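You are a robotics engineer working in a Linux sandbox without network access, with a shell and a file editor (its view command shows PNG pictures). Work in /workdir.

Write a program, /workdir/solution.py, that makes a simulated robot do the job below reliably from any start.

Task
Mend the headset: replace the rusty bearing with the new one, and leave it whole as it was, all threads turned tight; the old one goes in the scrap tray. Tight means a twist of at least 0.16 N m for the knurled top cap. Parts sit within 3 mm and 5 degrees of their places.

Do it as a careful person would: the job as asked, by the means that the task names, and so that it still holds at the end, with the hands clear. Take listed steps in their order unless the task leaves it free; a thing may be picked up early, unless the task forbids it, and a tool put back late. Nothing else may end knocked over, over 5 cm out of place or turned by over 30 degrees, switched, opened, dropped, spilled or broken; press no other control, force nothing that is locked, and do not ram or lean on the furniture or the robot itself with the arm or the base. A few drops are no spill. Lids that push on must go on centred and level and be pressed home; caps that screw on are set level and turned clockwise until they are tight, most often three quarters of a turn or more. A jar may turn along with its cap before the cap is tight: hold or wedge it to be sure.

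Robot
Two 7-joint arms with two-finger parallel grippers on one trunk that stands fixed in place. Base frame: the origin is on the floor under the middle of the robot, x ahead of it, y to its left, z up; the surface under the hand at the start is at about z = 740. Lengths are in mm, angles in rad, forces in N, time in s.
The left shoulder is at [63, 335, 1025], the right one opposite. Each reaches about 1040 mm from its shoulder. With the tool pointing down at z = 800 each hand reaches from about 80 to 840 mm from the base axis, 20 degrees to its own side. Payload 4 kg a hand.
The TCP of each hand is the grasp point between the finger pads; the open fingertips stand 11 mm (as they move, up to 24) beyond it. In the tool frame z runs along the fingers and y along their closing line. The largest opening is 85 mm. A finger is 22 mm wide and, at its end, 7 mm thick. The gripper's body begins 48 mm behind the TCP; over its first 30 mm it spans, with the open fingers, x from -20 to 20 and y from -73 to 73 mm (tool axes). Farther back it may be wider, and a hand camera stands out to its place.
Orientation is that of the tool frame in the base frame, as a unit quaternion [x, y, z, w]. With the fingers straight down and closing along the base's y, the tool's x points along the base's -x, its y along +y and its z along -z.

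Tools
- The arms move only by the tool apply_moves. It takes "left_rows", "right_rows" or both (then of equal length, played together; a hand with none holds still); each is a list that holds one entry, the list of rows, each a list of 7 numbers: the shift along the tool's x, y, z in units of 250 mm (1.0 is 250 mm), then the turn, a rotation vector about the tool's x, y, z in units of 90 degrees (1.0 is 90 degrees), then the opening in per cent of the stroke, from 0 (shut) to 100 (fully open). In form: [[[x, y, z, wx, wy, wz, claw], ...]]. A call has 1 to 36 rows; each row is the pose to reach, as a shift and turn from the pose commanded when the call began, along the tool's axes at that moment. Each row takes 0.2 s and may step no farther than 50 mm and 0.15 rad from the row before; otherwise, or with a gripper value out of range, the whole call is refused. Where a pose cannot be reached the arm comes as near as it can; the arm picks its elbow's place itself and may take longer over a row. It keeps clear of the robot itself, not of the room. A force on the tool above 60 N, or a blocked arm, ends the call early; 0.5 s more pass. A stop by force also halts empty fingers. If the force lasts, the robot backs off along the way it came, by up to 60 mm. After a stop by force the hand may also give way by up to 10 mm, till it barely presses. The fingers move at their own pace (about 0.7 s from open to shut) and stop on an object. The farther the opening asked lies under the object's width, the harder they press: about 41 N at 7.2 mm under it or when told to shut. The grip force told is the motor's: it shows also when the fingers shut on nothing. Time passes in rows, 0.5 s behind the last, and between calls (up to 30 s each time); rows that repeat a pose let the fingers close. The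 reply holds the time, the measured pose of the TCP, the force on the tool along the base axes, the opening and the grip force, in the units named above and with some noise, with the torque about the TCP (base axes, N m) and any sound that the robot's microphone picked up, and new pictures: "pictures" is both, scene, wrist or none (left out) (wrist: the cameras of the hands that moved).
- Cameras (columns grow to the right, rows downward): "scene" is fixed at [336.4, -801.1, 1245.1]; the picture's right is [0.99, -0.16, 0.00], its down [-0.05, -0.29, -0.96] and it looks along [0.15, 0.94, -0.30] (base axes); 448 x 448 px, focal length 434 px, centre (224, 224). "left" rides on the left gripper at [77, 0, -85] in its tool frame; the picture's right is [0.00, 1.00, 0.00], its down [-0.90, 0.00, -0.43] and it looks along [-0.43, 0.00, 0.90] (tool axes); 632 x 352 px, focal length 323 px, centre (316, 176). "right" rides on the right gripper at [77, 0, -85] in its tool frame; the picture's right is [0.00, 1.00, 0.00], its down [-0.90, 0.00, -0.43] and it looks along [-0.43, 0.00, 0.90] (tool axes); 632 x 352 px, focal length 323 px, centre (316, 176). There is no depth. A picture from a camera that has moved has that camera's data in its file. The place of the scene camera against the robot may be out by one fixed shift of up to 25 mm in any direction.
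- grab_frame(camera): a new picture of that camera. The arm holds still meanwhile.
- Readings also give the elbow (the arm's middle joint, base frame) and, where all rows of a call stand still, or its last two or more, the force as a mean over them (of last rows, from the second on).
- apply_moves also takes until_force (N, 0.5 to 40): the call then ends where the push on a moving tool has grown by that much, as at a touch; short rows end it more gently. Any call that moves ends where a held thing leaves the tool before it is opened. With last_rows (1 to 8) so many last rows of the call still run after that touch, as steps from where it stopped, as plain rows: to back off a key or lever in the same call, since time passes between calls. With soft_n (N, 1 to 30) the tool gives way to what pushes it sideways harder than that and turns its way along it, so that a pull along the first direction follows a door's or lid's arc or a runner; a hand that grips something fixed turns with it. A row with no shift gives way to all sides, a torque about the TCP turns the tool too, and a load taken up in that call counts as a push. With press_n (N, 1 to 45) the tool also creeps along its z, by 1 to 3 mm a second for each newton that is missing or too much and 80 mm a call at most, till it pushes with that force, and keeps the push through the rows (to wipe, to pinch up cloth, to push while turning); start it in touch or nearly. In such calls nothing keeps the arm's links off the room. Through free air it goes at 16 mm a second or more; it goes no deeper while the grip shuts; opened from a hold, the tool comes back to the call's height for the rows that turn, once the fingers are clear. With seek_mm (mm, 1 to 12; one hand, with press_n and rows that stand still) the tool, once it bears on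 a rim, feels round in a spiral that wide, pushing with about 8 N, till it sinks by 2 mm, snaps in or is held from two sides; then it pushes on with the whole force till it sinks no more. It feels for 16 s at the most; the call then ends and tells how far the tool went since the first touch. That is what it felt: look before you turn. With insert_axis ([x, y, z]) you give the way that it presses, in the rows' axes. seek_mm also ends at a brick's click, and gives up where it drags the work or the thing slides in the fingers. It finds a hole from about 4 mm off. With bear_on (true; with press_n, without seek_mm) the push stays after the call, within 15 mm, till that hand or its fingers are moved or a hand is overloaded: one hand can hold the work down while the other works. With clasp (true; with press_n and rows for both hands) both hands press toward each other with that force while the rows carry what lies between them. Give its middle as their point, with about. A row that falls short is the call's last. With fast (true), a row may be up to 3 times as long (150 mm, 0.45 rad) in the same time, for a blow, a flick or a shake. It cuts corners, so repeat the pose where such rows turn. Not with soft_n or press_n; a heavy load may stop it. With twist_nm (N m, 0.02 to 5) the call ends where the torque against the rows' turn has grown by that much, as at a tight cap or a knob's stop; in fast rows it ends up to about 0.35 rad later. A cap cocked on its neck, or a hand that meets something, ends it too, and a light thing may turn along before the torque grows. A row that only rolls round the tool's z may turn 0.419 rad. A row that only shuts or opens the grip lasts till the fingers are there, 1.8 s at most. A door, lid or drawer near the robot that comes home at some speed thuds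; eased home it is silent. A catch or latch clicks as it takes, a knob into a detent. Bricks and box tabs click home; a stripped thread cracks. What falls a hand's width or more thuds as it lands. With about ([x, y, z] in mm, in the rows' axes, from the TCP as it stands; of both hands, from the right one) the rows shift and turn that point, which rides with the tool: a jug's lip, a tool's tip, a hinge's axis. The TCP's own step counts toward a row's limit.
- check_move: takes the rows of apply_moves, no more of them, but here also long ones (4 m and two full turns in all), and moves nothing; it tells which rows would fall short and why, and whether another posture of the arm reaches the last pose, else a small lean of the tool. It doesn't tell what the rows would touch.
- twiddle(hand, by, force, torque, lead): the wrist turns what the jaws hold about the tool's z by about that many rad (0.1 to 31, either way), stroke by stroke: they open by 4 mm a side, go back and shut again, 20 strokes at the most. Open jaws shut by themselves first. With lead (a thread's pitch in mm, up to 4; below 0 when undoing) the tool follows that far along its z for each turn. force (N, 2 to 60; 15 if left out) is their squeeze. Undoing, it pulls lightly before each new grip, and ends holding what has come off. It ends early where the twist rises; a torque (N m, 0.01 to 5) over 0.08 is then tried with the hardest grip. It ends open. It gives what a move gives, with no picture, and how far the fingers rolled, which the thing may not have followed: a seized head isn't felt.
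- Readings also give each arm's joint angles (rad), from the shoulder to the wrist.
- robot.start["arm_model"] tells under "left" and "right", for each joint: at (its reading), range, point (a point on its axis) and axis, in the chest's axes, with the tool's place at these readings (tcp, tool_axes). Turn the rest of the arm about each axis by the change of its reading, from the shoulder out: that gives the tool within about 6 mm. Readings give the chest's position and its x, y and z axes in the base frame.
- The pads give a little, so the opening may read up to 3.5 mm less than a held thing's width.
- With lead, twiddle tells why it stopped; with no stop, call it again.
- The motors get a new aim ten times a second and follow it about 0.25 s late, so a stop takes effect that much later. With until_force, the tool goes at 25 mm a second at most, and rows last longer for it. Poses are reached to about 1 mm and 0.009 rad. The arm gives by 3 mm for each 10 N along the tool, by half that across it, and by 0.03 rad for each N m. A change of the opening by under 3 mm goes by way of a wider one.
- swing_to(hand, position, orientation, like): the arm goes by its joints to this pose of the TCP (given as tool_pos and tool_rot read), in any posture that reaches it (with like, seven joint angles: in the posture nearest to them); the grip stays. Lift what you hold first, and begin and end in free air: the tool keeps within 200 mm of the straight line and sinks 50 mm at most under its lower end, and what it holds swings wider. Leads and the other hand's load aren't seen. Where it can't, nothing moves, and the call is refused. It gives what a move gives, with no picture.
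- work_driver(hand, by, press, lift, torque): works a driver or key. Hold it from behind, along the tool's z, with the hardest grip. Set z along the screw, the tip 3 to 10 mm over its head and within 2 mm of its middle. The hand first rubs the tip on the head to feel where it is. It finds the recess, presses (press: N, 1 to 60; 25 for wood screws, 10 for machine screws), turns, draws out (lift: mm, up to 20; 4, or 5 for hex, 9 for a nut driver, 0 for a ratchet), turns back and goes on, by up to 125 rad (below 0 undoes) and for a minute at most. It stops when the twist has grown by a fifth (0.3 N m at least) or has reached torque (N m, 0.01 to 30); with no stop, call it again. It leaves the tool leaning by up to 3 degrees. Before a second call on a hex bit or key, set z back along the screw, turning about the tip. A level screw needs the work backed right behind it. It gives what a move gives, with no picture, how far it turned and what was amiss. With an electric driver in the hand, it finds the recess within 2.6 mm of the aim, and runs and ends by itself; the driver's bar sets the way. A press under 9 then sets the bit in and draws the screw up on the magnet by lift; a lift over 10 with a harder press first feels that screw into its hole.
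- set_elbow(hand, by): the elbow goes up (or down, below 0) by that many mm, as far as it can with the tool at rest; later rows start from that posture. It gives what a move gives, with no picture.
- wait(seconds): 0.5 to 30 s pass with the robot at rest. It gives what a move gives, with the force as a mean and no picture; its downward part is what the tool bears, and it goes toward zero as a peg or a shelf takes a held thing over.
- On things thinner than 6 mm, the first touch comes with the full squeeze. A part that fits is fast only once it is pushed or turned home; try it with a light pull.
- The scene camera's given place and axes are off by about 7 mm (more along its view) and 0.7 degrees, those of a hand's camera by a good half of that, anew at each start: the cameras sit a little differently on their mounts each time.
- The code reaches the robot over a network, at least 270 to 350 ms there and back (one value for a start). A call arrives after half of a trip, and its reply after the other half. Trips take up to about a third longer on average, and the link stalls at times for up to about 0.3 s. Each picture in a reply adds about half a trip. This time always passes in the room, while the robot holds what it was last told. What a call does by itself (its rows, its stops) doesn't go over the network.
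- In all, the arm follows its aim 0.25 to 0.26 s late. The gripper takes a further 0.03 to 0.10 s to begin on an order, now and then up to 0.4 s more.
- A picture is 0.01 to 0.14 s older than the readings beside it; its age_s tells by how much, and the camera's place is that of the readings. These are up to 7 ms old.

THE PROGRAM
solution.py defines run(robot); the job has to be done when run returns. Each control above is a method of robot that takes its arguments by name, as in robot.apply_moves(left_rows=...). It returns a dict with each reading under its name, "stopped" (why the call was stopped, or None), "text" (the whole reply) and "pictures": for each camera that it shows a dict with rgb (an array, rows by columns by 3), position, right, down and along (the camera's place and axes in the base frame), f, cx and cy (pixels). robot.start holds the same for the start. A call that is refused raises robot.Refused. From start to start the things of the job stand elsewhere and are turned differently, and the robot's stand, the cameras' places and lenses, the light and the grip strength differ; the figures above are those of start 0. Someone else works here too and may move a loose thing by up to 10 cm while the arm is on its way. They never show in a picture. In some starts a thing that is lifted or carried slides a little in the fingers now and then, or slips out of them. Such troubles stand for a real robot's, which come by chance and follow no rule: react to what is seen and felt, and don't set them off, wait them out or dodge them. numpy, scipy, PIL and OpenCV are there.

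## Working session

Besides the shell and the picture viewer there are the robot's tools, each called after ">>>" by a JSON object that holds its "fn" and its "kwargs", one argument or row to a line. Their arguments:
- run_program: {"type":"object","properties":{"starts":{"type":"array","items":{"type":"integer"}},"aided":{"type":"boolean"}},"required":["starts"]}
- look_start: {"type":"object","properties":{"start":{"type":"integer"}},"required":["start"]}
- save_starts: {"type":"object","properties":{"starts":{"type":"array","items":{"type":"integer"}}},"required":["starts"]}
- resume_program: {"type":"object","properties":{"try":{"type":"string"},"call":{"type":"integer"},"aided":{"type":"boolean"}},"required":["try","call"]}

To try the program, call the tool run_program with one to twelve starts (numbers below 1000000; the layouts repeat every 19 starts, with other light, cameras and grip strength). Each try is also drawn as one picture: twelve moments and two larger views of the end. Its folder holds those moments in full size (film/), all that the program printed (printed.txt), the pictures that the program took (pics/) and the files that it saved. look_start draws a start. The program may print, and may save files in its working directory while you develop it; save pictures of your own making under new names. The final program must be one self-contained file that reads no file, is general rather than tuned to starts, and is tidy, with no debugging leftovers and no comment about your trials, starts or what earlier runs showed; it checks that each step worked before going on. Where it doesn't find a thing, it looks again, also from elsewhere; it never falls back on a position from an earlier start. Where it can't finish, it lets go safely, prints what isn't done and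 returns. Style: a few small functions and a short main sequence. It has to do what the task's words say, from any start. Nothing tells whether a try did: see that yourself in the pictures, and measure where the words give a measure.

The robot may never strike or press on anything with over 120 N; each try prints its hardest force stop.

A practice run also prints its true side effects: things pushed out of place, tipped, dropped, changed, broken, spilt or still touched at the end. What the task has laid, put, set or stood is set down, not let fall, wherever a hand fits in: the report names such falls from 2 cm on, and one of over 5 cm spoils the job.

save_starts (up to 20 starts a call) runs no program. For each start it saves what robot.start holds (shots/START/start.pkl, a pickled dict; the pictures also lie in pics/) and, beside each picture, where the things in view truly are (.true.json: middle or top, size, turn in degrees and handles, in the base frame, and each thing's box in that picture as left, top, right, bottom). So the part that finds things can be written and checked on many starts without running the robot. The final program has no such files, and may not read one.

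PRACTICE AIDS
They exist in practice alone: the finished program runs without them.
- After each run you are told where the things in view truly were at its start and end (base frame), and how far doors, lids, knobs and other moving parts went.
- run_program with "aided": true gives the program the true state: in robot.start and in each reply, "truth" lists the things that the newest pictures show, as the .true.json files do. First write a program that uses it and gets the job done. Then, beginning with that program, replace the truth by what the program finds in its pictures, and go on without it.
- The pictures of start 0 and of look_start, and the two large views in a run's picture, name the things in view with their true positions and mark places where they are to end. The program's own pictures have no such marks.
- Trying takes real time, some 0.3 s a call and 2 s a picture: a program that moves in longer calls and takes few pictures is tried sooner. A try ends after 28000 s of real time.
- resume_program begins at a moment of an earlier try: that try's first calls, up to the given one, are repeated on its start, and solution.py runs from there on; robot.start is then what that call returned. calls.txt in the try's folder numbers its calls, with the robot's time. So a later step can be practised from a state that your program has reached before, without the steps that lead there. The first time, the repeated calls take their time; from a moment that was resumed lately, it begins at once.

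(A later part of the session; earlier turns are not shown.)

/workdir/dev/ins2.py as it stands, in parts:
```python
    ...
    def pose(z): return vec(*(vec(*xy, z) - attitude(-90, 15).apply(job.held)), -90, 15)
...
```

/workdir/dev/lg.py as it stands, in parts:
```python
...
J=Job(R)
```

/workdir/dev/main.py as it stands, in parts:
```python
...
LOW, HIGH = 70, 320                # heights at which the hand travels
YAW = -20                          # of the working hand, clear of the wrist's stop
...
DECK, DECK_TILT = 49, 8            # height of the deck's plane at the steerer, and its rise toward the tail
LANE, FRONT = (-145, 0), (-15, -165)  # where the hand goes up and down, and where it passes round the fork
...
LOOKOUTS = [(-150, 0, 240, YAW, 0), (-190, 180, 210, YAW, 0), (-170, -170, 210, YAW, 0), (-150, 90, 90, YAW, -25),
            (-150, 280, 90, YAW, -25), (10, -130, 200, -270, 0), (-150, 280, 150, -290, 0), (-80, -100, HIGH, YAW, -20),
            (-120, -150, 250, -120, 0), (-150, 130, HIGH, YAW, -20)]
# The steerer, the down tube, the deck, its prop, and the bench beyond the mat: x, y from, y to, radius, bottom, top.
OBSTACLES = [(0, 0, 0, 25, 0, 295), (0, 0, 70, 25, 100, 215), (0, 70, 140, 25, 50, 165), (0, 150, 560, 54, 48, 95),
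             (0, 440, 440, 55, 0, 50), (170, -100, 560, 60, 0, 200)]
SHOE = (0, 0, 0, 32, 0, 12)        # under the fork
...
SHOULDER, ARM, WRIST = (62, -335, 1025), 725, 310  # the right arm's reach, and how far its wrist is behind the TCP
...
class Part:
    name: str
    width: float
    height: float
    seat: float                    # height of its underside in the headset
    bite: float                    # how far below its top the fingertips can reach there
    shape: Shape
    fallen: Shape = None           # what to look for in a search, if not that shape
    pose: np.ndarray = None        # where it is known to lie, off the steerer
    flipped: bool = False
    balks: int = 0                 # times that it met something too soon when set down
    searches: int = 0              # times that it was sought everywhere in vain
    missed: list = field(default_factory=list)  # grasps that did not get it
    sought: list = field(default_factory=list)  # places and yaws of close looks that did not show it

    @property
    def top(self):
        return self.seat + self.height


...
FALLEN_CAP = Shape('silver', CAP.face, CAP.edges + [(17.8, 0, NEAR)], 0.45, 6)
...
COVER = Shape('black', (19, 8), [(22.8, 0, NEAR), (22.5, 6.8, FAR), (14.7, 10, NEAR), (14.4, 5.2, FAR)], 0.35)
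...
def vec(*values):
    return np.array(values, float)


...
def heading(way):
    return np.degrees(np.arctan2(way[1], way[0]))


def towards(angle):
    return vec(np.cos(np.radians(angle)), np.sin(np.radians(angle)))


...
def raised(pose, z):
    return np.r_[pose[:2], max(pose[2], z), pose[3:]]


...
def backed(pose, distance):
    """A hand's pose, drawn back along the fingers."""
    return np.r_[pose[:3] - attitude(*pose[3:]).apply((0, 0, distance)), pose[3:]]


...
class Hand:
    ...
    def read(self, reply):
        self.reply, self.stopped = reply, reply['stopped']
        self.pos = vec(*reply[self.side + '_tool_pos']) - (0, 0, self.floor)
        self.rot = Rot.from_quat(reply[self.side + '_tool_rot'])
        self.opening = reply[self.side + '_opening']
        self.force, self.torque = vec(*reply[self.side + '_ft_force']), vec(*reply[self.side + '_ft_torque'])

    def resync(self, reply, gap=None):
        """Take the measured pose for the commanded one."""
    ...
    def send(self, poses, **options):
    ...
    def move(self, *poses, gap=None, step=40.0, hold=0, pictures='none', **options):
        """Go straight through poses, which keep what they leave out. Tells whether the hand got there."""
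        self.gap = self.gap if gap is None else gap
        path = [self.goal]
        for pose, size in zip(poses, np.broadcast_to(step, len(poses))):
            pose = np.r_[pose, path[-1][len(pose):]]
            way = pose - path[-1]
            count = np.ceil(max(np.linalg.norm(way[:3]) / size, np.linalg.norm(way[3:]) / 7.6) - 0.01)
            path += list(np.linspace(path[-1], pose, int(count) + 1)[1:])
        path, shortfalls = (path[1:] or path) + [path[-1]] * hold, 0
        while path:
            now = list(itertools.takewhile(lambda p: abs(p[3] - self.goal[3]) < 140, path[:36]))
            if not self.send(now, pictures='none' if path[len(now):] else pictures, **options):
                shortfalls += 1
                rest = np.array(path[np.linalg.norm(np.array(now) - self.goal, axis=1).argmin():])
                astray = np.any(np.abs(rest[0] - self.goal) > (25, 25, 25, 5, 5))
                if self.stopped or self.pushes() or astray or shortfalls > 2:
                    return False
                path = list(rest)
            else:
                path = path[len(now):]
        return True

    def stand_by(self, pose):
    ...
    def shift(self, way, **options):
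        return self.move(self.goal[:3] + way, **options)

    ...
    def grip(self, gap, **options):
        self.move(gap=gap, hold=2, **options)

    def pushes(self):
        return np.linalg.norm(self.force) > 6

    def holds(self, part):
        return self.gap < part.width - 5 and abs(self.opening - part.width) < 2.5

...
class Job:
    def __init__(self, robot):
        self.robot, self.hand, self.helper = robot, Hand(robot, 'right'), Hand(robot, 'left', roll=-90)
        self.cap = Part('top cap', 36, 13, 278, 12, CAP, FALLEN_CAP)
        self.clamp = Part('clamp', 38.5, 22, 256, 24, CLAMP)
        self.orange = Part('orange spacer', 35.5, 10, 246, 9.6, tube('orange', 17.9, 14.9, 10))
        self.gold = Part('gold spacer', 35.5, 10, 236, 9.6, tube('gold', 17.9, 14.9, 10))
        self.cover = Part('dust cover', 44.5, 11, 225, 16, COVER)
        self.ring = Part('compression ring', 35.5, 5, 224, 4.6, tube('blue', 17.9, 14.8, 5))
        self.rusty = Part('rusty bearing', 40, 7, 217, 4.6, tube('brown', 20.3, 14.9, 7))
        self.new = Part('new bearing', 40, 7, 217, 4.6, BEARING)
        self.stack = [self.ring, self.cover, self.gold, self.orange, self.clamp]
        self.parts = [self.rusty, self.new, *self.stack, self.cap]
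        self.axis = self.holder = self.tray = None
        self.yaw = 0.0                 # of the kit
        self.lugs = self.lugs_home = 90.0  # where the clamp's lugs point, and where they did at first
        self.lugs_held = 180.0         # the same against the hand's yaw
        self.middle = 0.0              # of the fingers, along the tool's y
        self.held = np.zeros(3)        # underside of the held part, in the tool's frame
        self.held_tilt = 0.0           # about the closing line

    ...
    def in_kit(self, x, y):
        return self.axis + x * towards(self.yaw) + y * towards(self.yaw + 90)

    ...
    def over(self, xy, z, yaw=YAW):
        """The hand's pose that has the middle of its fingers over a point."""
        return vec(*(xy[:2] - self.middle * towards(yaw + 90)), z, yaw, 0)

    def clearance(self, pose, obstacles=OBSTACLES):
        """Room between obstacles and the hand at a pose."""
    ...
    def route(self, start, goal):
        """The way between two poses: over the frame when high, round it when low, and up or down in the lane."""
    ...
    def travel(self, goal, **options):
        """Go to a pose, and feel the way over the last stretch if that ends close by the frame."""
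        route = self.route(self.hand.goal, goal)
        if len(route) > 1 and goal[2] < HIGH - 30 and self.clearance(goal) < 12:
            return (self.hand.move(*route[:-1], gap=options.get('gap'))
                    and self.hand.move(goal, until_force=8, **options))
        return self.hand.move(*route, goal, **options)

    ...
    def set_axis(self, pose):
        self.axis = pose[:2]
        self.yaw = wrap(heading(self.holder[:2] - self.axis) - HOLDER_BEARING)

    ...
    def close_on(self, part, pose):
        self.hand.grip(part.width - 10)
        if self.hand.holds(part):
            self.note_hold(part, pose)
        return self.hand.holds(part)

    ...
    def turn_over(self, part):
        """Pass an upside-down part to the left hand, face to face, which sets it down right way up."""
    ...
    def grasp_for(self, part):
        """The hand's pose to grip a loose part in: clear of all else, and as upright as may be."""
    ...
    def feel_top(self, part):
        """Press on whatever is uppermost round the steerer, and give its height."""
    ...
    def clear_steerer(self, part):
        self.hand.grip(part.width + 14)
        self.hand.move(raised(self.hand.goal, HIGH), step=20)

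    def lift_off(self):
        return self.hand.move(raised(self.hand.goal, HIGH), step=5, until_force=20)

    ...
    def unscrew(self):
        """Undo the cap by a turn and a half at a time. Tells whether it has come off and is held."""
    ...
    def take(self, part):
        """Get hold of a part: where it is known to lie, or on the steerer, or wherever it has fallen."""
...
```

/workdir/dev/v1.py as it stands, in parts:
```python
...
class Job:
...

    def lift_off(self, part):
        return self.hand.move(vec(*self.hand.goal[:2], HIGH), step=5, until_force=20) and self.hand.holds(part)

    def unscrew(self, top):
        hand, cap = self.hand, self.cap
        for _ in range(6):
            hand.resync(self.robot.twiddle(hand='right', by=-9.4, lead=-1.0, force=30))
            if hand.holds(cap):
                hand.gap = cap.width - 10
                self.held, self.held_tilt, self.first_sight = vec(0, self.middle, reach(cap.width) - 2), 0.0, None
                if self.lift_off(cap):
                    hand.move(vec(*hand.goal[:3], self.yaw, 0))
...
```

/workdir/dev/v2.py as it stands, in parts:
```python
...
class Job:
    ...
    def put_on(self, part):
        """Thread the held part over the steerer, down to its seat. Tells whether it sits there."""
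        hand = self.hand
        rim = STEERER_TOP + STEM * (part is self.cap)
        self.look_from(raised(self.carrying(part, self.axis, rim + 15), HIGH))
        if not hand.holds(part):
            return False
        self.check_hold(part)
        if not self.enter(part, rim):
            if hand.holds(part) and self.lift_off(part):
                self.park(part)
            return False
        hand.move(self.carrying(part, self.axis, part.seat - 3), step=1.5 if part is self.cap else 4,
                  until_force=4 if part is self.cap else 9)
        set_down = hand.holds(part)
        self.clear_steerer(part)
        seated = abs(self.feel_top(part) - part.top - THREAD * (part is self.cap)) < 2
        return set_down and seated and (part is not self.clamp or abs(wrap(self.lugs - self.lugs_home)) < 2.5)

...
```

```bash
cd /workdir; sed -n 780,1200p dev/main.py
```

```text
        hand.resync(self.robot.set_elbow(hand='right', by=300), hand.gap)
        if helper.holds(part):
            helper.move(vec(*rest, 200, 90, 0), vec(*rest, 55))
            helper.move(vec(*rest, 15), step=2.5, until_force=3)
            if helper.holds(part):
                part.pose = vec(*rest, STEM * (part is self.cap), 0, 0)
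            helper.grip(part.width + 14)
            part.flipped = False
        self.stow_helper()

    # ---- on the bench

    def grasp_for(self, part):
        """The hand's pose to grip a loose part in: clear of all else, and as upright as may be."""
        across = heading(part.pose[3:]) + vec(-90, 90) if part.pose[3:].any() else []
        yaws = self.lugs + vec(180, 0) if part is self.clamp else np.r_[across, YAW - 45 * np.arange(7)]
        things = [SHOE] + [(x, y, y, 21, 0, 20) for x, y in self.kit_xy(np.array(self.neighbours(part) + [self.holder]))
                           if apart(vec(x, y), self.kit_xy(part.pose)) > 15]
        off_deck = vec(0, 0, 40 * (part.pose[2] > DECK), 0, 0)

        def pose_at(yaw, lean):
            middle = part.pose[:3] + tilt_of(part.pose).apply((0, 0, part.height / 2))
            z = min(part.pose[2], middle[2] - 3)
            slant = np.sin(np.radians(lean))
            tips = vec(*middle[:2] - 13 * slant * towards(yaw), z + 0.1 + 11 * abs(slant))
            tips[2] -= (3 if part is self.cap else 5) if 5 <= z < DECK else 0
            return np.r_[tips - attitude(yaw, lean).apply((0, self.middle, reach(part.width))), yaw, lean]

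        def cost(pose):
            missed = sum(np.abs(pose - other)[3:].max() < 10 for other in part.missed)
            crowded = max(4 - self.clearance(pose, things), 0) + max(15 - self.clearance(backed(pose, 50)), 0)
            askew = abs(part.pose[3:] @ towards(pose[3]))
            return self.awkwardness(pose + off_deck) + crowded + 12 * missed + 1.5 * askew
        poses = [pose_at(yaw, lean) for yaw in wrap(yaws, -160) for lean in (0, 15, -15, 28, -28, 40, 57)]
        poses = [pose for pose in poses if self.clearance(pose + off_deck) > -10]
        if not poses:
            raise Stuck(f'the hand has no room to pick up the {part.name}')
        return min(poses, key=cost)

    def pick_up(self, part):
        """Grip a part that lies loose. Tells whether it is held."""
        hand = self.hand
        if not self.locate(part):
            return False
        grasp = self.grasp_for(part)
        self.travel(backed(grasp, 50), gap=part.width + 14)
        if hand.move(grasp, step=5, until_force=8):
            hand.settle(grasp)
        if not (np.linalg.norm(hand.pos - grasp[:3]) < 7 and self.close_on(part, part.pose)):
            part.missed.append(grasp)
            hand.grip(part.width + 14)
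        hand.move(backed(hand.goal, 50), step=20)
        return hand.holds(part)

    def set_down(self, part, xy, z, aimed=False):
        """Lower the held part till it rests at about height z, and let go. Tells whether it lies there."""
        hand = self.hand
        hover = z + 15 + max(STEM * (part is self.cap), self.overhang(part)) + abs(self.held_tilt) / 4
        self.travel(self.carrying(part, xy, hover), hold=1, pictures='wrist' if aimed else 'none')
        if aimed and hand.holds(part):
            self.check_hold(part)
        if hand.holds(part):
            hand.move(self.carrying(part, xy, hover - 4), self.carrying(part, xy, z - 14), step=(5, 3), until_force=3)
        if self.holds_above(part, z + max(11, self.overhang(part) + 4) + abs(self.held_tilt) / 6):
            part.balks += 1
            self.check_hold(part)
            return False
        if not hand.holds(part):
            return False
        part.pose = vec(*self.held_at()[:2], z, 0, 0)
        hand.grip(part.width + 12)
        hand.shift((0, 0, 50), hold=1, pictures='wrist')
        return self.confirm(part, hand.view())

    def shed(self, part):
        """Lay down a part that has twisted in the fingers, to be picked up anew."""
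        hand, spot = self.hand, self.free_spot(part)
        self.travel(self.over(spot, LOW))
        hand.move(self.over(spot, 15), step=3, until_force=3)
        hand.grip(part.width + 25)
        hand.shift((0, 0, 50))
        part.pose = vec(*spot, 0, 0, 0)

    def free_spot(self, part, *wishes):
        spots = [spot for spot in (self.in_kit(*s) for s in [*wishes, *SPOTS])
                 if all(apart(spot, place) > 55 for place in self.neighbours(part)) and apart(spot, self.tray) > 110]
        if not spots:
            raise Stuck(f'there is no room for the {part.name}')
        return spots[part.balks // 2 % len(spots)]

    def park(self, part):
        """Put the held part by: the cap in its holder, the cover on a spacer, where its rim can be gripped deep."""
        if part is self.cap:
            done = self.set_down(part, self.holder, HOLDER_TOP, aimed=True)
            self.middle = self.held[1] if done and not self.held_tilt else self.middle
            return done
        if part is self.cover and abs(self.held_tilt) < 20 and not np.any(self.gold.pose[2:]):
            return self.set_down(part, self.gold.pose, 6, aimed=True)
        return self.set_down(part, self.free_spot(part), 0)

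    def find_tray(self):
        self.look_from(self.over(self.tray - 45 * towards(self.yaw) - 105 * towards(self.yaw + 90), 170))
        self.tray = self.look_for('scrap tray', spot_tray)

    def scrap(self, part):
        """Lay the held part in the near half of the tray. Tells whether it is seen to lie there."""
        place = self.tray + 20 * towards(heading(SHOULDER[:2] - self.tray))
        laid = self.set_down(part, place, TRAY_FLOOR)
        self.find_tray()
        return laid and apart(part.pose, self.tray) < 30

    # ---- at the steerer

    def probe(self, yaw):
        """Lower the fingertips along the steerer till they touch, and give the height of what they are on."""
        hand = self.hand
        if abs(hand.opening - FEELER) > 1.2:
            hand.grip(FEELER + 15)
            hand.grip(FEELER)
        opening = hand.opening
        hand.move(self.over(self.axis, 210 + reach(FEELER), yaw), step=4, until_force=5)
        wedged = hand.opening > opening + 0.8
        return hand.pos[2] - reach(FEELER) + 2.3 * wedged

    def feel_top(self, part):
        """Press on whatever is uppermost round the steerer, and give its height."""
        hand, yaw = self.hand, -90 if part is self.clamp else YAW
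        view = self.look_from(self.over(self.axis, HIGH + 2, yaw), gap=FEELER)
        if self.follow_kit(view):
            view = self.look_from(self.over(self.axis, HIGH + 2, yaw))
        top = self.probe(yaw)
        if top > part.top + 2 + THREAD * (part is self.cap):  # a finger may only have grazed the steerer
            hand.move(self.over(self.axis, hand.goal[2] + 4, yaw))
            top = self.probe(yaw)
        if part is self.clamp and top > part.top - 2.5:
            self.lugs = lug_heading(view, vec(*self.axis, top - part.height, 0, 0))
        return top

    def straddle(self, part, tips):
        """Open the fingers, which rest on the part, and lower them round it till their tips are at a height."""
        hand = self.hand
        yaw = wrap(self.lugs + 180, -160) if part is self.clamp else YAW
        pose = self.over(self.axis, tips + reach(part.width), wrap(yaw + 180, -160) if abs(yaw + 160) > 150 else yaw)
        hand.shift((0, 0, 2), gap=part.width + 14, hold=2)
        hand.move(raised(pose, hand.goal[2]))
        if hand.move(pose, step=5, until_force=8):
            hand.settle(pose)

    def clear_steerer(self, part):
        self.hand.grip(part.width + 14)
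        self.hand.move(raised(self.hand.goal, HIGH), step=20)

    def lift_off(self):
        return self.hand.move(raised(self.hand.goal, HIGH), step=5, until_force=20)

    def take_off(self, part, top):
        """Lift a part, whose top has been felt at a height, off the steerer. Tells whether it is held."""
        top = part.top if top < part.top + 2.5 else top
        self.straddle(part, top - part.bite)
        part.flipped = False
        gripped = self.unscrew() if part is self.cap else self.close_on(part, vec(*self.axis, top - part.height, 0, 0))
        if gripped and self.lift_off():
            return self.hand.holds(part)
        self.clear_steerer(part)
        return False

    def unscrew(self):
        """Undo the cap by a turn and a half at a time. Tells whether it has come off and is held."""
        hand, cap = self.hand, self.cap
        for _ in range(5):
            reply = self.robot.twiddle(hand='right', by=-9.4, lead=-1.0, force=30)
            hand.resync(reply, gap=cap.width - 10)
            if hand.holds(cap):
                self.note_hold(cap, vec(*self.axis, hand.pos[2] - reach(cap.width) + 2, 0, 0))
                return True
            hand.move(self.over(self.axis, cap.top - cap.bite + reach(cap.width)), gap=cap.width + 14)
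            hand.settle(hand.goal)
        return False

    def moment(self):
        """The torque on the hand about the middle of the held part."""
        return self.hand.torque - np.cross((self.held_at() - self.hand.pos) / 1000, self.hand.force)

    def enter(self, part, rim):
        """Ease the held part past the top of the steerer, stepping toward the side on which it bears on that."""
        hand, aim = self.hand, self.axis
        inside = rim - (THREAD / 2 + 0.3 if part is self.cap else 8)
        hand.move(self.carrying(part, aim, rim + 3), step=5, hold=3, until_force=4)
        unloaded = self.moment()
        for tries in range(1, 10):
            hand.move(self.carrying(part, aim, inside - 4), step=1.2, until_force=2.5)
            if self.holds_above(part, inside):
                hand.stay(6, press_n=4)
            if not self.holds_above(part, inside):
                return hand.holds(part)
            if part is self.cap:  # its stem is too thin for the torque to tell, so go round in a spiral
                aim = self.axis + 0.5 * np.sqrt(tries) * towards(137.5 * tries)
            else:
                aim = self.held_at()[:2] + 0.7 * towards(heading(self.moment() - unloaded) + 90)
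            hand.move(self.carrying(part, aim, rim + 3), hold=1)
        return False

    def put_on(self, part):
        """Thread the held part over the steerer, down to its seat. Tells whether it sits there."""
        hand, is_cap = self.hand, part is self.cap
        rim, seat = STEERER_TOP + STEM * is_cap, part.seat + THREAD * is_cap
        self.look_from(raised(self.carrying(part, self.axis, rim + 15), HIGH))
        if not hand.holds(part):
            return False
        self.check_hold(part)
        if abs(self.held_tilt) > 5:
            return False
        entered, deep = self.enter(part, rim), seat + max(10, self.overhang(part) + 6)
        for enough in (seat + 1, deep, deep):
            if entered and self.holds_above(part, enough):
                hand.move(self.carrying(part, self.held_at(), seat - 3), step=4, until_force=4 if is_cap else 9)
        if not entered or self.holds_above(part, deep):
            if hand.holds(part) and self.lift_off():
                self.park(part)
            return False
        set_down = hand.holds(part)
        self.clear_steerer(part)
        seated = abs(self.feel_top(part) - seat - part.height) < 2
        self.clear_steerer(part)
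        return set_down and seated

    def take(self, part):
        """Get hold of a part: where it is known to lie, or on the steerer, or wherever it has fallen."""
        if self.hand.opening > self.hand.gap + 2 and self.clearance(self.hand.goal) > 0:
            self.shed(part)
        if part.pose is None:
            top = self.feel_top(part)
            if top > part.top - 2.5:
                return self.take_off(part, top)
            self.clear_steerer(part)
        return self.pick_up(part)

    def bring(self, part, place):
        """Take a part from wherever it is and place it, starting over when it is lost or doesn't go."""
        for _ in range(16):
            if not (self.hand.holds(part) or self.take(part)):
                continue
            if abs(self.held_tilt) > 5 and (part.flipped or place != self.park):
                self.park(part)
            elif part.flipped:
                self.turn_over(part)
            elif place(part):
                return
        raise Stuck(f'the {part.name} could not be put in its place')

    def square_clamp(self):
        """Turn the clamp on the steerer till its lugs point as they did at first."""
        hand, clamp = self.hand, self.clamp
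        for allowed in (1.5, 1.5, 2, 2.5, 3, 3.5):
            self.feel_top(clamp)
            error = wrap(self.lugs_home - self.lugs)
            if abs(error) > allowed:
                self.straddle(clamp, clamp.seat + 5)
                hand.grip(clamp.width - 10)
                hand.move(hand.goal + (0, 0, 0, error, 0), hold=1)
            self.clear_steerer(clamp)
            if abs(error) <= allowed:
                return
        raise Stuck('the clamp could not be turned into line')

    def is_tight(self):
        """Twist the cap, which is between the fingers, and tell whether it stands the twist asked for."""
        hand = self.hand
        hand.grip(0)
        yaw = hand.goal[3]
        hand.move(hand.goal + (0, 0, 0, -30, 0), twist_nm=TIGHT * 1.25)
        return bool(hand.stopped) and hand.holds(self.cap) and yaw - hand.goal[3] < 20

    def tighten(self):
        """Screw the cap down till it is home and tight; one that has jammed on the way is put on anew."""
        hand, cap, stopped = self.hand, self.cap, False
        for _ in range(12):
            top = self.feel_top(cap)
            home = abs(top - cap.top) < 1.3
            if top < cap.top - 2.5 or (stopped and not home):
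                self.bring(cap, self.put_on)
                stopped = False
                continue
            self.straddle(cap, cap.seat + 2 if stopped else max(top - 11, cap.seat + 3))
            tight = stopped and self.is_tight()
            if not stopped:
                hand.resync(self.robot.twiddle(hand='right', by=9.4, lead=1.0, force=20, torque=TIGHT * 1.55))
            stopped = not stopped and bool(hand.stopped)
            self.clear_steerer(cap)
            if tight:
                return
        raise Stuck('the top cap could not be tightened')

    def withdraw(self):
        """Set down whatever is still held, and take the hand clear of the work."""
        for part in self.parts:
            if part.pose is None and self.hand.holds(part) and self.clearance(self.hand.goal) > 0:
                with contextlib.suppress(Stuck, self.robot.Refused):
                    self.set_down(part, self.free_spot(part), 0)
        self.hand.grip(max(self.hand.gap, 60))
        if self.axis is not None:
            self.travel(self.over(self.in_kit(*LANE), HIGH + 80))


def run(robot):
    job = Job(robot)
    steps = [('find the kit', job.survey, ())]
    steps += [(f'take off the {part.name}', job.bring, (part, job.park)) for part in [job.cap] + job.stack[::-1]]
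    steps += [('find the tray', job.find_tray, ()), ('scrap the rusty bearing', job.bring, (job.rusty, job.scrap))]
    steps += [(f'put on the {part.name}', job.bring, (part, job.put_on)) for part in [job.new] + job.stack]
    steps += [('square the clamp', job.square_clamp, ()), ('put on the top cap', job.bring, (job.cap, job.put_on)),
              ('tighten the top cap', job.tighten, ())]
    for done, (_, step, arguments) in enumerate(steps):
        try:
            step(*arguments)
        except (Stuck, robot.Refused) as trouble:
            print(f'Stopped, as {trouble}. Not done:', ', '.join(name for name, *_ in steps[done:]))
            break
    job.withdraw()
```

```bash
cd /workdir; cat dev/w2.py; echo ------; cat dev/drop.py; echo -----; cat dev/wrap.py; echo ----; cat dev/build.sh; cat dev/lg.py; ls runs | tail -30
```

```text
import sys
sys.path.insert(0,'/workdir/dev')
from lg import *
for ax in ((601,-90),):
    J.holder=vec(*ax)+(-105,-130); J.set_axis(vec(*ax)); J.hand.floor=752
    print(ax)
    for x in (-60,-45,-30,-15,0,30,55,85):
        row=[]
        for y in (-80,-45,0,45,80,120,200):
            if abs(x)<45 and abs(y)<44: row.append(' '*21); continue
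            J.new.pose=vec(*J.in_kit(x,y),0 if x<65 else -12,0,0)
            try:
                g=J.grasp_for(J.new); b=backed(g,50)
                r=J.route(vec(*J.in_kit(*LANE),100,YAW,0),b)+[b]
                room=min(J.clearance(p) for a,c in zip(r,r[1:]) for p in np.linspace(a,c,15))
                re=np.linalg.norm(backed(g,WRIST)[:3]+(0,0,752)-SHOULDER)-ARM
                row.append(f'{g[3]:4.0f}/{g[4]:3.0f} c{J.clearance(g):3.0f} w{room:3.0f} {"R" if re>0 else " "} ')
            except Stuck: row.append('none'.ljust(21))
        print(f'{x:4d}',''.join(row))
------


RNG = np.random.default_rng()
def seen(job, part):
    for t in job.robot.last.get('truth') or []:
        if _KEY[part.name] in t['name'] and 'centre' in t:
            return f"{np.round(job.kit_xy(np.array(t['centre'], float))).astype(int).tolist()} z{t['foot_top_z'][0] - 752:.0f} tilt {t['tilt']:.0f}"
def run(robot):
    job = Job(robot); hand = job.hand
    job.survey()
    print('joints', hand.reply['right_joint angles'], hand.reply['left_joint angles'])
    last = {}
    look = job.look_from
    def look_from(*a, **k):
        v = look(*a, **k)
        if 'part' in last and not last.get('at'): last['at'] = seen(job, last['part'])
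        return v
    job.look_from = look_from
    for part in [job.cap] + job.stack[::-1] + [job.rusty, job.new]:
        try:
            for _ in range(4):
                if hand.holds(part) or job.take(part): break
            d = (RNG.uniform(-40, 0) if RNG.random() < 0.6 else RNG.uniform(-5, 3), RNG.uniform(-3, 3))
            job.travel(job.over(job.in_kit(*d), HIGH, hand.goal[3]))
            hand.grip(part.width + 8)
            last.clear(); last['part'] = part; part.searches = 2; t0 = hand.reply['t']
            job.bring(part, job.scrap if part is job.rusty else job.park); end = 'ok'
        except Stuck as e:
            end = str(e); part.pose = part.pose if part.pose is not None else vec(0, 0, 5, 0, 0)
            if hand.holds(part): job.shed(part)
        print(part.name, 'off', np.round(d), 'lay', last.get('at'), '->', end, round(hand.reply['t'] - t0), 's')
    job.withdraw()
-----


# ================= practice logging =================
import pickle as _pk, traceback as _tb
_LOG = []
_F = open('trace.txt', 'w')
_DEPTH = [0]
def _fmt(v):
    if isinstance(v, Part): return v.name
    if isinstance(v, np.ndarray): return str(np.round(v, 1).tolist())
    if isinstance(v, (float, np.floating)): return f'{v:.2f}'
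    if isinstance(v, (list, tuple)): return '(' + ','.join(_fmt(x) for x in v[:6]) + ')'
    if isinstance(v, (View, Shape)) or callable(v): return getattr(v, '__name__', getattr(v, 'colour', 'view'))
    return str(v)
def _say(*a):
    print(' ' * _DEPTH[0] + ' '.join(str(x) for x in a), file=_F, flush=True)
class _Spy:
    def __init__(s, robot): s._r = robot; s.start = robot.start; s.Refused = robot.Refused; s.t = 0; s.n = 0
    def __getattr__(s, name):
        f = getattr(s._r, name)
        def call(**k):
            r = f(**k); s.n += 1
            s.t = r.get('t', s.t); s.last = r
            if 'right_tool_pos' in r:
                ex = [l for l in r['text'].split('\n') if l and not l.startswith(('left', 'chest', 'right', 't:', 'stopped', 'stops so', 'picture', 'truth'))]
                opts = {a: b for a, b in k.items() if not a.endswith('rows') and a not in ('pictures', 'insert_axis')}
                sd = 'left' if 'left_rows' in k else 'right'
                _, ac, al = Rot.from_quat(r[sd + '_tool_rot']).as_matrix().T; yw = heading(ac) - 90
                rv = vec(wrap(yw, -160), heading((-al[2], -al[:2] @ towards(yw))))
                _say(f"#{s.n} t{s.t}", 'L' if sd == 'left' else '', name[:5] if name != 'apply_moves' else '', ' '.join(f'{a[:7]}={b}' for a, b in opts.items()), _fmt(np.array(r[sd + '_tool_pos']) - (0, 0, 752)), _fmt(rv), 'F', round(float(np.linalg.norm(r[sd + '_ft_force'])), 1), ('Tz %s' % r[sd + '_ft_torque'][2]) if abs(r[sd + '_ft_torque'][2]) > .08 else '', 'op', r[sd + '_opening'], 'j1', r[sd + '_joint angles'][0], (r['stopped'] or '').replace('the force on the tool changed by as much as was asked', 'TOUCH').split('; the commanded')[0].replace('stopped in ', '').replace('(right hand)', '')[:90], str(ex)[:200] if ex else '', f'PIC{len(_LOG)}'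 if r.get('pictures') else '')
            for cam, p in (r.get('pictures') or {}).items():
                _LOG.append(dict(n=s.n, t=s.t, pic=p, pos=r.get('right_tool_pos'), rot=r.get('right_tool_rot'), opening=r.get('right_opening'), truth=r.get('truth'), ctx=list(_CTX)))
            return r
        return call
_CTX = []
_KEY = {'top cap': 'top cap', 'clamp': 'clamp', 'orange spacer': 'orange', 'gold spacer': 'gold', 'dust cover': 'dust', 'compression ring': 'compression', 'rusty bearing': 'rusty', 'new bearing': 'new bearing'}
def _true(r, part):
    for t in r.get('truth') or []:
        if _KEY[part.name] in t['name'] and 'centre' in t: return f"{t['centre'][:2]} z{t['foot_top_z'][0] - 752:.0f}..{t['foot_top_z'][1] - 752:.0f} yaw {t['yaw']} tilt {t['tilt']}"
def _trace(owner, name):
    f = getattr(owner, name) if owner else globals()[name]
    def g(*a, **k):
        args = a[1:] if owner else a
        label = name + '(' + ','.join(_fmt(x) for x in args)[:90] + ')'
        if owner:
            _CTX.append(label)
            if name not in ('follow_kit', 'confirm', 'check_hold', 'guess'): _say('>', label)
        _DEPTH[0] += 1
        try: r = f(*a, **k)
        finally:
            _DEPTH[0] -= 1
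            if owner: _CTX.pop()
        if r is not None and not (name == 'follow_kit' and not r) and not (name == 'detect' and _CTX and _CTX[-1].startswith(('examine', 'follow'))): _say('<', name if owner else label, '=', _fmt(r))
        if name in ('examine', 'confirm'): _say('  pose', _fmt(a[1].pose), 'flipped', a[1].flipped, 'TRUE', _true(a[0].robot.last, a[1]))
        if name == 'feel_top' and a[1].name == 'clamp': _say('  lugs', _fmt(a[0].lugs), 'home', _fmt(a[0].lugs_home))
        if name == 'straddle' and _CTX and _CTX[-1].startswith('square'): _BRIEF.append(f'square({a[0].lugs_home - a[0].lugs:.1f})')
        if name == 'check_hold': _say('  held', _fmt(a[0].held), 'tilt', _fmt(a[0].held_tilt))
        if name in ('turn_over', 'examine'): _BRIEF.append(f'{name}({a[1].name})={r}')
        if owner and name in ('take_off', 'pick_up', 'park', 'scrap', 'put_on', 'enter') and not r: _BRIEF.append(f'{name}({a[1].name})@{a[0].robot.t:.0f}')
        if owner and name in ('calibrate', 'sight_cap'): _say('mount', _fmt(a[0].hand.mount), 'floor', a[0].hand.floor, 'axis', _fmt(a[0].axis), 'yaw', _fmt(a[0].yaw), 'lugs', _fmt(getattr(a[0], 'lugs', None))); _META.update(mount=a[0].hand.mount, floor=a[0].hand.floor, axis=a[0].axis)
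        return r
    g.__name__ = name
    setattr(owner, name, g) if owner else globals().__setitem__(name, g)
_BRIEF = []; _META = {}
for _n, _v in list(vars(Job).items()):
    if callable(_v) and _n not in ('__init__', 'in_kit', 'kit_xy', 'over', 'clearance', 'awkwardness', 'detour', 'route', 'approach', 'grasp_for', 'vantage', 'travel', 'look_from', 'carrying', 'solve_mount', 'note_hold', 'set_axis', 'neighbours', 'note_pose', 'rests', 'free_spot', 'clear_steerer', 'lift_off', 'close_on', 'held_at', 'holds_above', 'take', 'probe', 'stow_helper', 'spot_holder', 'spot_cap', 'on_deck', 'moment', 'overhang', 'close_look'): _trace(Job, _n)
for _n in ('triangulate',): _trace(None, _n)
_run = run
def run(robot):
    spy = _Spy(robot)
    try: _run(spy)
    except Exception: print(_tb.format_exc()[-900:])
    finally:
        print('t', spy.t, 'retries:', ' '.join(_BRIEF))
        _pk.dump((_META, _LOG), open('log.pkl', 'wb'))
----
cat /workdir/dev/main.py $1 /workdir/dev/wrap.py > /workdir/solution.py; python3 -m py_compile /workdir/solution.py
import sys,pickle,time; sys.path.insert(0,'/workdir/dev')
from main import *
def find(e,name):
    for t in (e['truth'] if isinstance(e,dict) else e) or []:
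        if name in t['name'] and 'centre' in t: return t
import vis
np.set_printoptions(precision=1,suppress=True,linewidth=190)
def load(name):
    M,L=pickle.load(open(f'/workdir/runs/{name}/log.pkl','rb'))
    for e in L: e['M']=M
    return L
def vw(e): return View(e['pic'],e['M']['floor'],e['M']['mount'])
class R: start=pickle.load(open('/workdir/shots/0/start.pkl','rb'))
J=Job(R)
040_start141
040_start142
040_start143
040_start144
040_start145
040_start146
041_start147
041_start149
041_start150
041_start151
041_start152
041_start153
041_start154
041_start155
041_start156
041_start157
041_start158
041_start167
046_start147
046_start167
046_start205
046_start211
046_start219
046_start221
046_start229
046_start233
046_start240
046_start243
046_start251
046_start256
```

```bash
cd /workdir; cp dev/main.py dev/v10a.py; cat > /tmp/ed1.py <<'EOF'
p='/workdir/dev/main.py'; s=open(p).read()
def rep(a,b):
    global s
    assert s.count(a)==1,(s.count(a),a)
    s=s.replace(a,b)
rep('''(0, 150, 560, 54, 48, 95),
             (0, 440, 440, 55, 0, 50), (170, -100, 560, 60, 0, 200)]''','''(0, 150, 380, 54, 48, 95),
             (0, 380, 580, 54, 85, 135), (0, 435, 452, 68, 0, 107), (170, -100, 560, 60, 0, 200)]''')
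rep('''    fallen: Shape = None           # what to look for in a search, if not that shape
''','''    fallen: Shape = None           # what to look for in a search, if not that shape
    upended: float = np.inf        # height of its top if put on upside down, where that can be felt
''')
rep("CAP, FALLEN_CAP)\n        self.clamp","CAP, FALLEN_CAP, upended=291)\n        self.clamp")
rep("225, 16, COVER)","225, 16, COVER, upended=240)")
rep('''            if not self.send(now, pictures='none' if path[len(now):] else pictures, **options):
                shortfalls += 1
                rest = np.array(path[np.linalg.norm(np.array(now) - self.goal, axis=1).argmin():])
                astray = np.any(np.abs(rest[0] - self.goal) > (25, 25, 25, 5, 5))
                if self.stopped or self.pushes() or astray or shortfalls > 2:
                    return False
                path = list(rest)
            else:
                path = path[len(now):]
        return True
''','''            if self.send(now, pictures='none' if path[len(now):] else pictures, **options):
                path = path[len(now):]
                continue
            if self.stopped or self.pushes():
                return False
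            self.raise_elbow()
            path, shortfalls = path[np.linalg.norm(np.array(now) - self.goal, axis=1).argmin():], shortfalls + 1
            if shortfalls > 2 or np.any(np.abs(path[0] - self.goal) > (25, 25, 25, 5, 5)):
                return False
        return True

    def raise_elbow(self):
        """Give the wrist its room back, which it loses as the elbow sinks."""
        with contextlib.suppress(self.robot.Refused):
            self.resync(self.robot.set_elbow(hand=self.side, by=300), self.gap)
''')
rep("        hand.resync(self.robot.set_elbow(hand='right', by=300), hand.gap)\n","        hand.raise_elbow()\n")
rep("        if not (np.linalg.norm(hand.pos - grasp[:3]) < 7 and self.close_on(part, part.pose)):","        if not (np.linalg.norm(hand.pos - grasp[:3]) < max(7, part.height - 8) and self.close_on(part, part.pose)):")
rep('''        self.travel(self.over(spot, LOW))
        hand.move(self.over(spot, 15), step=3, until_force=3)
        hand.grip(part.width + 25)
        hand.shift((0, 0, 50))
        part.pose = vec(*spot, 0, 0, 0)
''','''        if self.travel(self.over(spot, LOW)):
            hand.move(self.over(spot, 15), step=3, until_force=3)
            part.pose = vec(*spot, 0, 0, 0)
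        hand.grip(part.width + 25)
        hand.shift((0, 0, 50))
''')
rep('''    def lift_off(self):
        return self.hand.move(raised(self.hand.goal, HIGH), step=5, until_force=20)
''','''    def lift_off(self, part):
        """Draw the held part off the steerer; let go if it jams and would lift the frame. Tells whether it is held."""
        hand = self.hand
        for _ in range(3):
            if hand.move(raised(hand.goal, HIGH), step=5, until_force=8):
                return hand.holds(part)
            if hand.force[2] < -5:
                break
        self.clear_steerer(part)
        return False
''')
rep('''        part.flipped = False
        gripped = self.unscrew() if part is self.cap else self.close_on(part, vec(*self.axis, top - part.height, 0, 0))
        if gripped and self.lift_off():
            return self.hand.holds(part)
''','''        if self.unscrew() if part is self.cap else self.close_on(part, vec(*self.axis, top - part.height, 0, 0)):
            return self.lift_off(part)
''')
rep("            if hand.holds(part) and self.lift_off():","            if hand.holds(part) and self.lift_off(part):")
rep('''        seated = abs(self.feel_top(part) - seat - part.height) < 2
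        self.clear_steerer(part)
        return set_down and seated
''','''        top = self.feel_top(part)
        self.clear_steerer(part)
        part.flipped = abs(top - part.upended) < 1.3
        return set_down and abs(top - seat - part.height) < 2
''')
open(p,'w').write(s)
EOF
python3 /tmp/ed1.py; awk 'length>120' dev/main.py; python3 -m pyflakes dev/main.py 2>&1 | head
cat > dev/w9.py <<'EOF'
import sys
sys.path.insert(0,'/workdir/dev')
from lg import *
ax=(601,-90)
J.holder=vec(*ax)+(-105,-130); J.set_axis(vec(*ax)); J.hand.floor=752
print('lookouts',[round(J.clearance(vec(*J.in_kit(x,y),*p))) for x,y,*p in LOOKOUTS])
for t in ((-171,338),(-150,338),(-150,400),(-120,400)):
    J.tray=J.in_kit(*t)
    place = J.tray + 20 * towards(heading(SHOULDER[:2] - J.tray))
    print(t,'scrap',[round(J.clearance(J.over(place,z))) for z in (25,45,70)], 'look', round(J.clearance(J.over(J.tray - 45 * towards(J.yaw) - 105 * towards(J.yaw + 90), 170))))
for y in range(185,560,40):
    J.new.pose=vec(*J.in_kit(0,y),DECK+y*.14,*DECK_TILT*towards(J.yaw))
    try:
        g=J.grasp_for(J.new); print('deck',y,g[3:],round(J.clearance(g)),round(J.clearance(backed(g,50))),round(np.linalg.norm(backed(g,WRIST)[:3]+(0,0,752)-SHOULDER)-ARM))
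    except Stuck as e: print(y,e)
for x in (-100,-80,-60,-40,0):
    row=[]
    for y in (280,340,400,450,500,560):
        J.new.pose=vec(*J.in_kit(x,y),0,0,0)
        try:
            g=J.grasp_for(J.new); b=backed(g,50)
            r=J.route(vec(*J.in_kit(*LANE),100,YAW,0),b)+[b]
            room=min(J.clearance(p) for a,c in zip(r,r[1:]) for p in np.linspace(a,c,15))
            re=np.linalg.norm(backed(g,WRIST)[:3]+(0,0,752)-SHOULDER)-ARM
            row.append(f'{g[3]:4.0f}/{g[4]:3.0f} c{J.clearance(g):3.0f} w{room:3.0f} {"R" if re>0 else " "} ')
        except Stuck: row.append('none'.ljust(21))
    print(f'{x:4d}',''.join(row))
EOF
python3 dev/w9.py; grep -n -B3 -A12 "until_f=20" runs/046_start211/trace.txt | cut -c1-170 | grep -A8 -B8 "F 1[0-9]\.[0-9]  op" | head -60
```

```text
python3.13: No module named pyflakes
lookouts [73, 152, 151, 74, 70, 44, 69, 64, 80, 150]
(-171, 338) scrap [70, 76, 87] look 153
(-150, 338) scrap [50, 58, 69] look 134
(-150, 400) scrap [47, 47, 51] look 130
(-120, 400) scrap [18, 18, 25] look 102
deck 185 [-90.1   0. ] -11 18 -23
deck 225 [-90.1  15. ] -11 32 -48
deck 265 [-90.1  15. ] -7 40 -24
deck 305 [-90.1  28. ] 0 40 -44
deck 345 [-90.1  28. ] -11 13 -18
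deck 385 [-110.   28.] -11 15 -22
deck 425 [-90.1  40. ] -11 16 -7
deck 465 [-110.   40.] -11 21 -19
deck 505 [-110.   57.] -11 16 -54
deck 545 [-110.   57.] -6 21 -23
-100  -20/-15 c 20 w 36    -20/-15 c 18 w 29   -155/ 40 c 26 w 30   -155/ 40 c  7 w 30   -155/ 40 c  9 w 30   -155/ 57 c 39 w 32   
 -80 -200/ 40 c 16 w 31   -200/ 40 c 16 w 28   -155/ 40 c  9 w 22    -20/-28 c -6 w 15 R -155/ 40 c-10 w 16   -155/ 57 c 23 w 21 R 
 -60 -200/ 57 c  8 w 22   -155/ 57 c  6 w 18   -155/ 57 c -8 w 18   none                  -20/-28 c -7 w  2 R -155/ 57 c  5 w 11 R 
 -40 -200/ 57 c -6 w  2   none                 none                 none                 none                 -200/ 57 c  3 w  6 R 
   0 none                 none                 none                 none                 none                 none                 
392-  #218 t740.0   until_f=5 [550.7, -88.0, 293.6] [-20.3, -0.4] F 1.3  op 32.4 j1 0.349 row 4 : TOUCH  
393- < feel_top = 270.58
394- > take_off(compression ring,270.58)
395-  > straddle(compression ring,265.98)
--
400-   #223 t746.0    [551.6, -89.1, 288.4] [-20.1, 0.2] F 0.4  op 49.7 j1 0.34   
401-   #224 t747.2    [551.0, -87.6, 288.4] [-20.1, 0.2] F 0.5  op 49.7 j1 0.342   
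402-  #225 t749.1    [550.1, -89.9, 288.4] [-20.1, -0.2] F 2.7  op 34.4 j1 0.349   
403:  #226 t751.3   until_f=20 [550.7, -86.1, 314.8] [-19.7, 0.1] F 11.8  op 32.5 j1 0.356   
404- < take_off = False
405- > shed(compression ring)
406-  #227 t753.0    [444.2, -85.4, 328.8] [-19.9, -0.9] F 0.8  op 23.4 j1 0.379 row 5 : the held thing left the tool ['heard: thud'] 
407-  #228 t761.0   until_f=3 [423.6, -33.6, 234.5] [-20.3, -0.5] F 1.4  op 24.8 j1 0.489   
408-  #229 t769.0   until_f=3 [402.1, 20.8, 147.2] [-19.8, -0.5] F 1.0  op 24.8 j1 0.613   
409-  #230 t777.0   until_f=3 [379.5, 73.4, 54.6] [-19.8, -0.0] F 1.2  op 24.8 j1 0.75   
410-  #231 t780.8   until_f=3 [372.4, 92.4, 24.0] [-19.8, -0.0] F 1.1  op 24.8 j1 0.792 row 15 : TOUCH  
411-  #232 t782.2    [372.4, 92.4, 24.0] [-19.8, -0.0] F 0.8  op 61.2 j1 0.792   
```

```bash
cd /workdir; cat > /tmp/ed2.py <<'EOF'
p='/workdir/dev/main.py'; s=open(p).read()
def rep(a,b):
    global s
    assert s.count(a)==1,(s.count(a),a)
    s=s.replace(a,b)
rep('''        hand = self.hand
        for _ in range(3):
            if hand.move(raised(hand.goal, HIGH), step=5, until_force=8):
                return hand.holds(part)
            if hand.force[2] < -5:
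                break
        self.clear_steerer(part)
''','''        hand, start = self.hand, self.hand.goal
        for _ in range(3):
            lifted = hand.move(raised(start, HIGH), step=5, until_force=8)
            if hand.force[2] < -5:
                break
            if lifted:
                return hand.holds(part)
        if hand.opening > hand.gap + 2:
            hand.move(start, step=5, until_force=8)
        self.clear_steerer(part)
''')
rep("        if hand.opening > hand.gap + 2:\n","        if hand.grips():\n")
rep("        if self.hand.opening > self.hand.gap + 2 and","        if self.hand.grips() and")
rep('''    def holds(self, part):
''','''    def grips(self):
        return self.opening > self.gap + 2

    def holds(self, part):
''')
open(p,'w').write(s)
EOF
python3 /tmp/ed2.py; awk 'length>120' dev/main.py
cat > dev/flip.py <<'EOF'


_bring = Job.bring
_FLIP = {}
def _flipping_bring(self, part, place):
    if place == self.put_on and part in (self.cap, self.cover) and part.name not in _FLIP:
        _FLIP[part.name] = np.random.default_rng().random() < 0.6
        if _FLIP[part.name]:
            for _ in range(4):
                if self.hand.holds(part) or self.take(part): break
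            self.turn_over(part)
            if part is self.cap and part.pose is not None: part.pose[2] = 0
            print('flipped', part.name, 'at', self.hand.reply['t'])
    return _bring(self, part, place)
_flipping_bring.__name__ = 'bring'
Job.bring = _flipping_bring
EOF
sh dev/build.sh dev/flip.py
```

```text
(no output)
```

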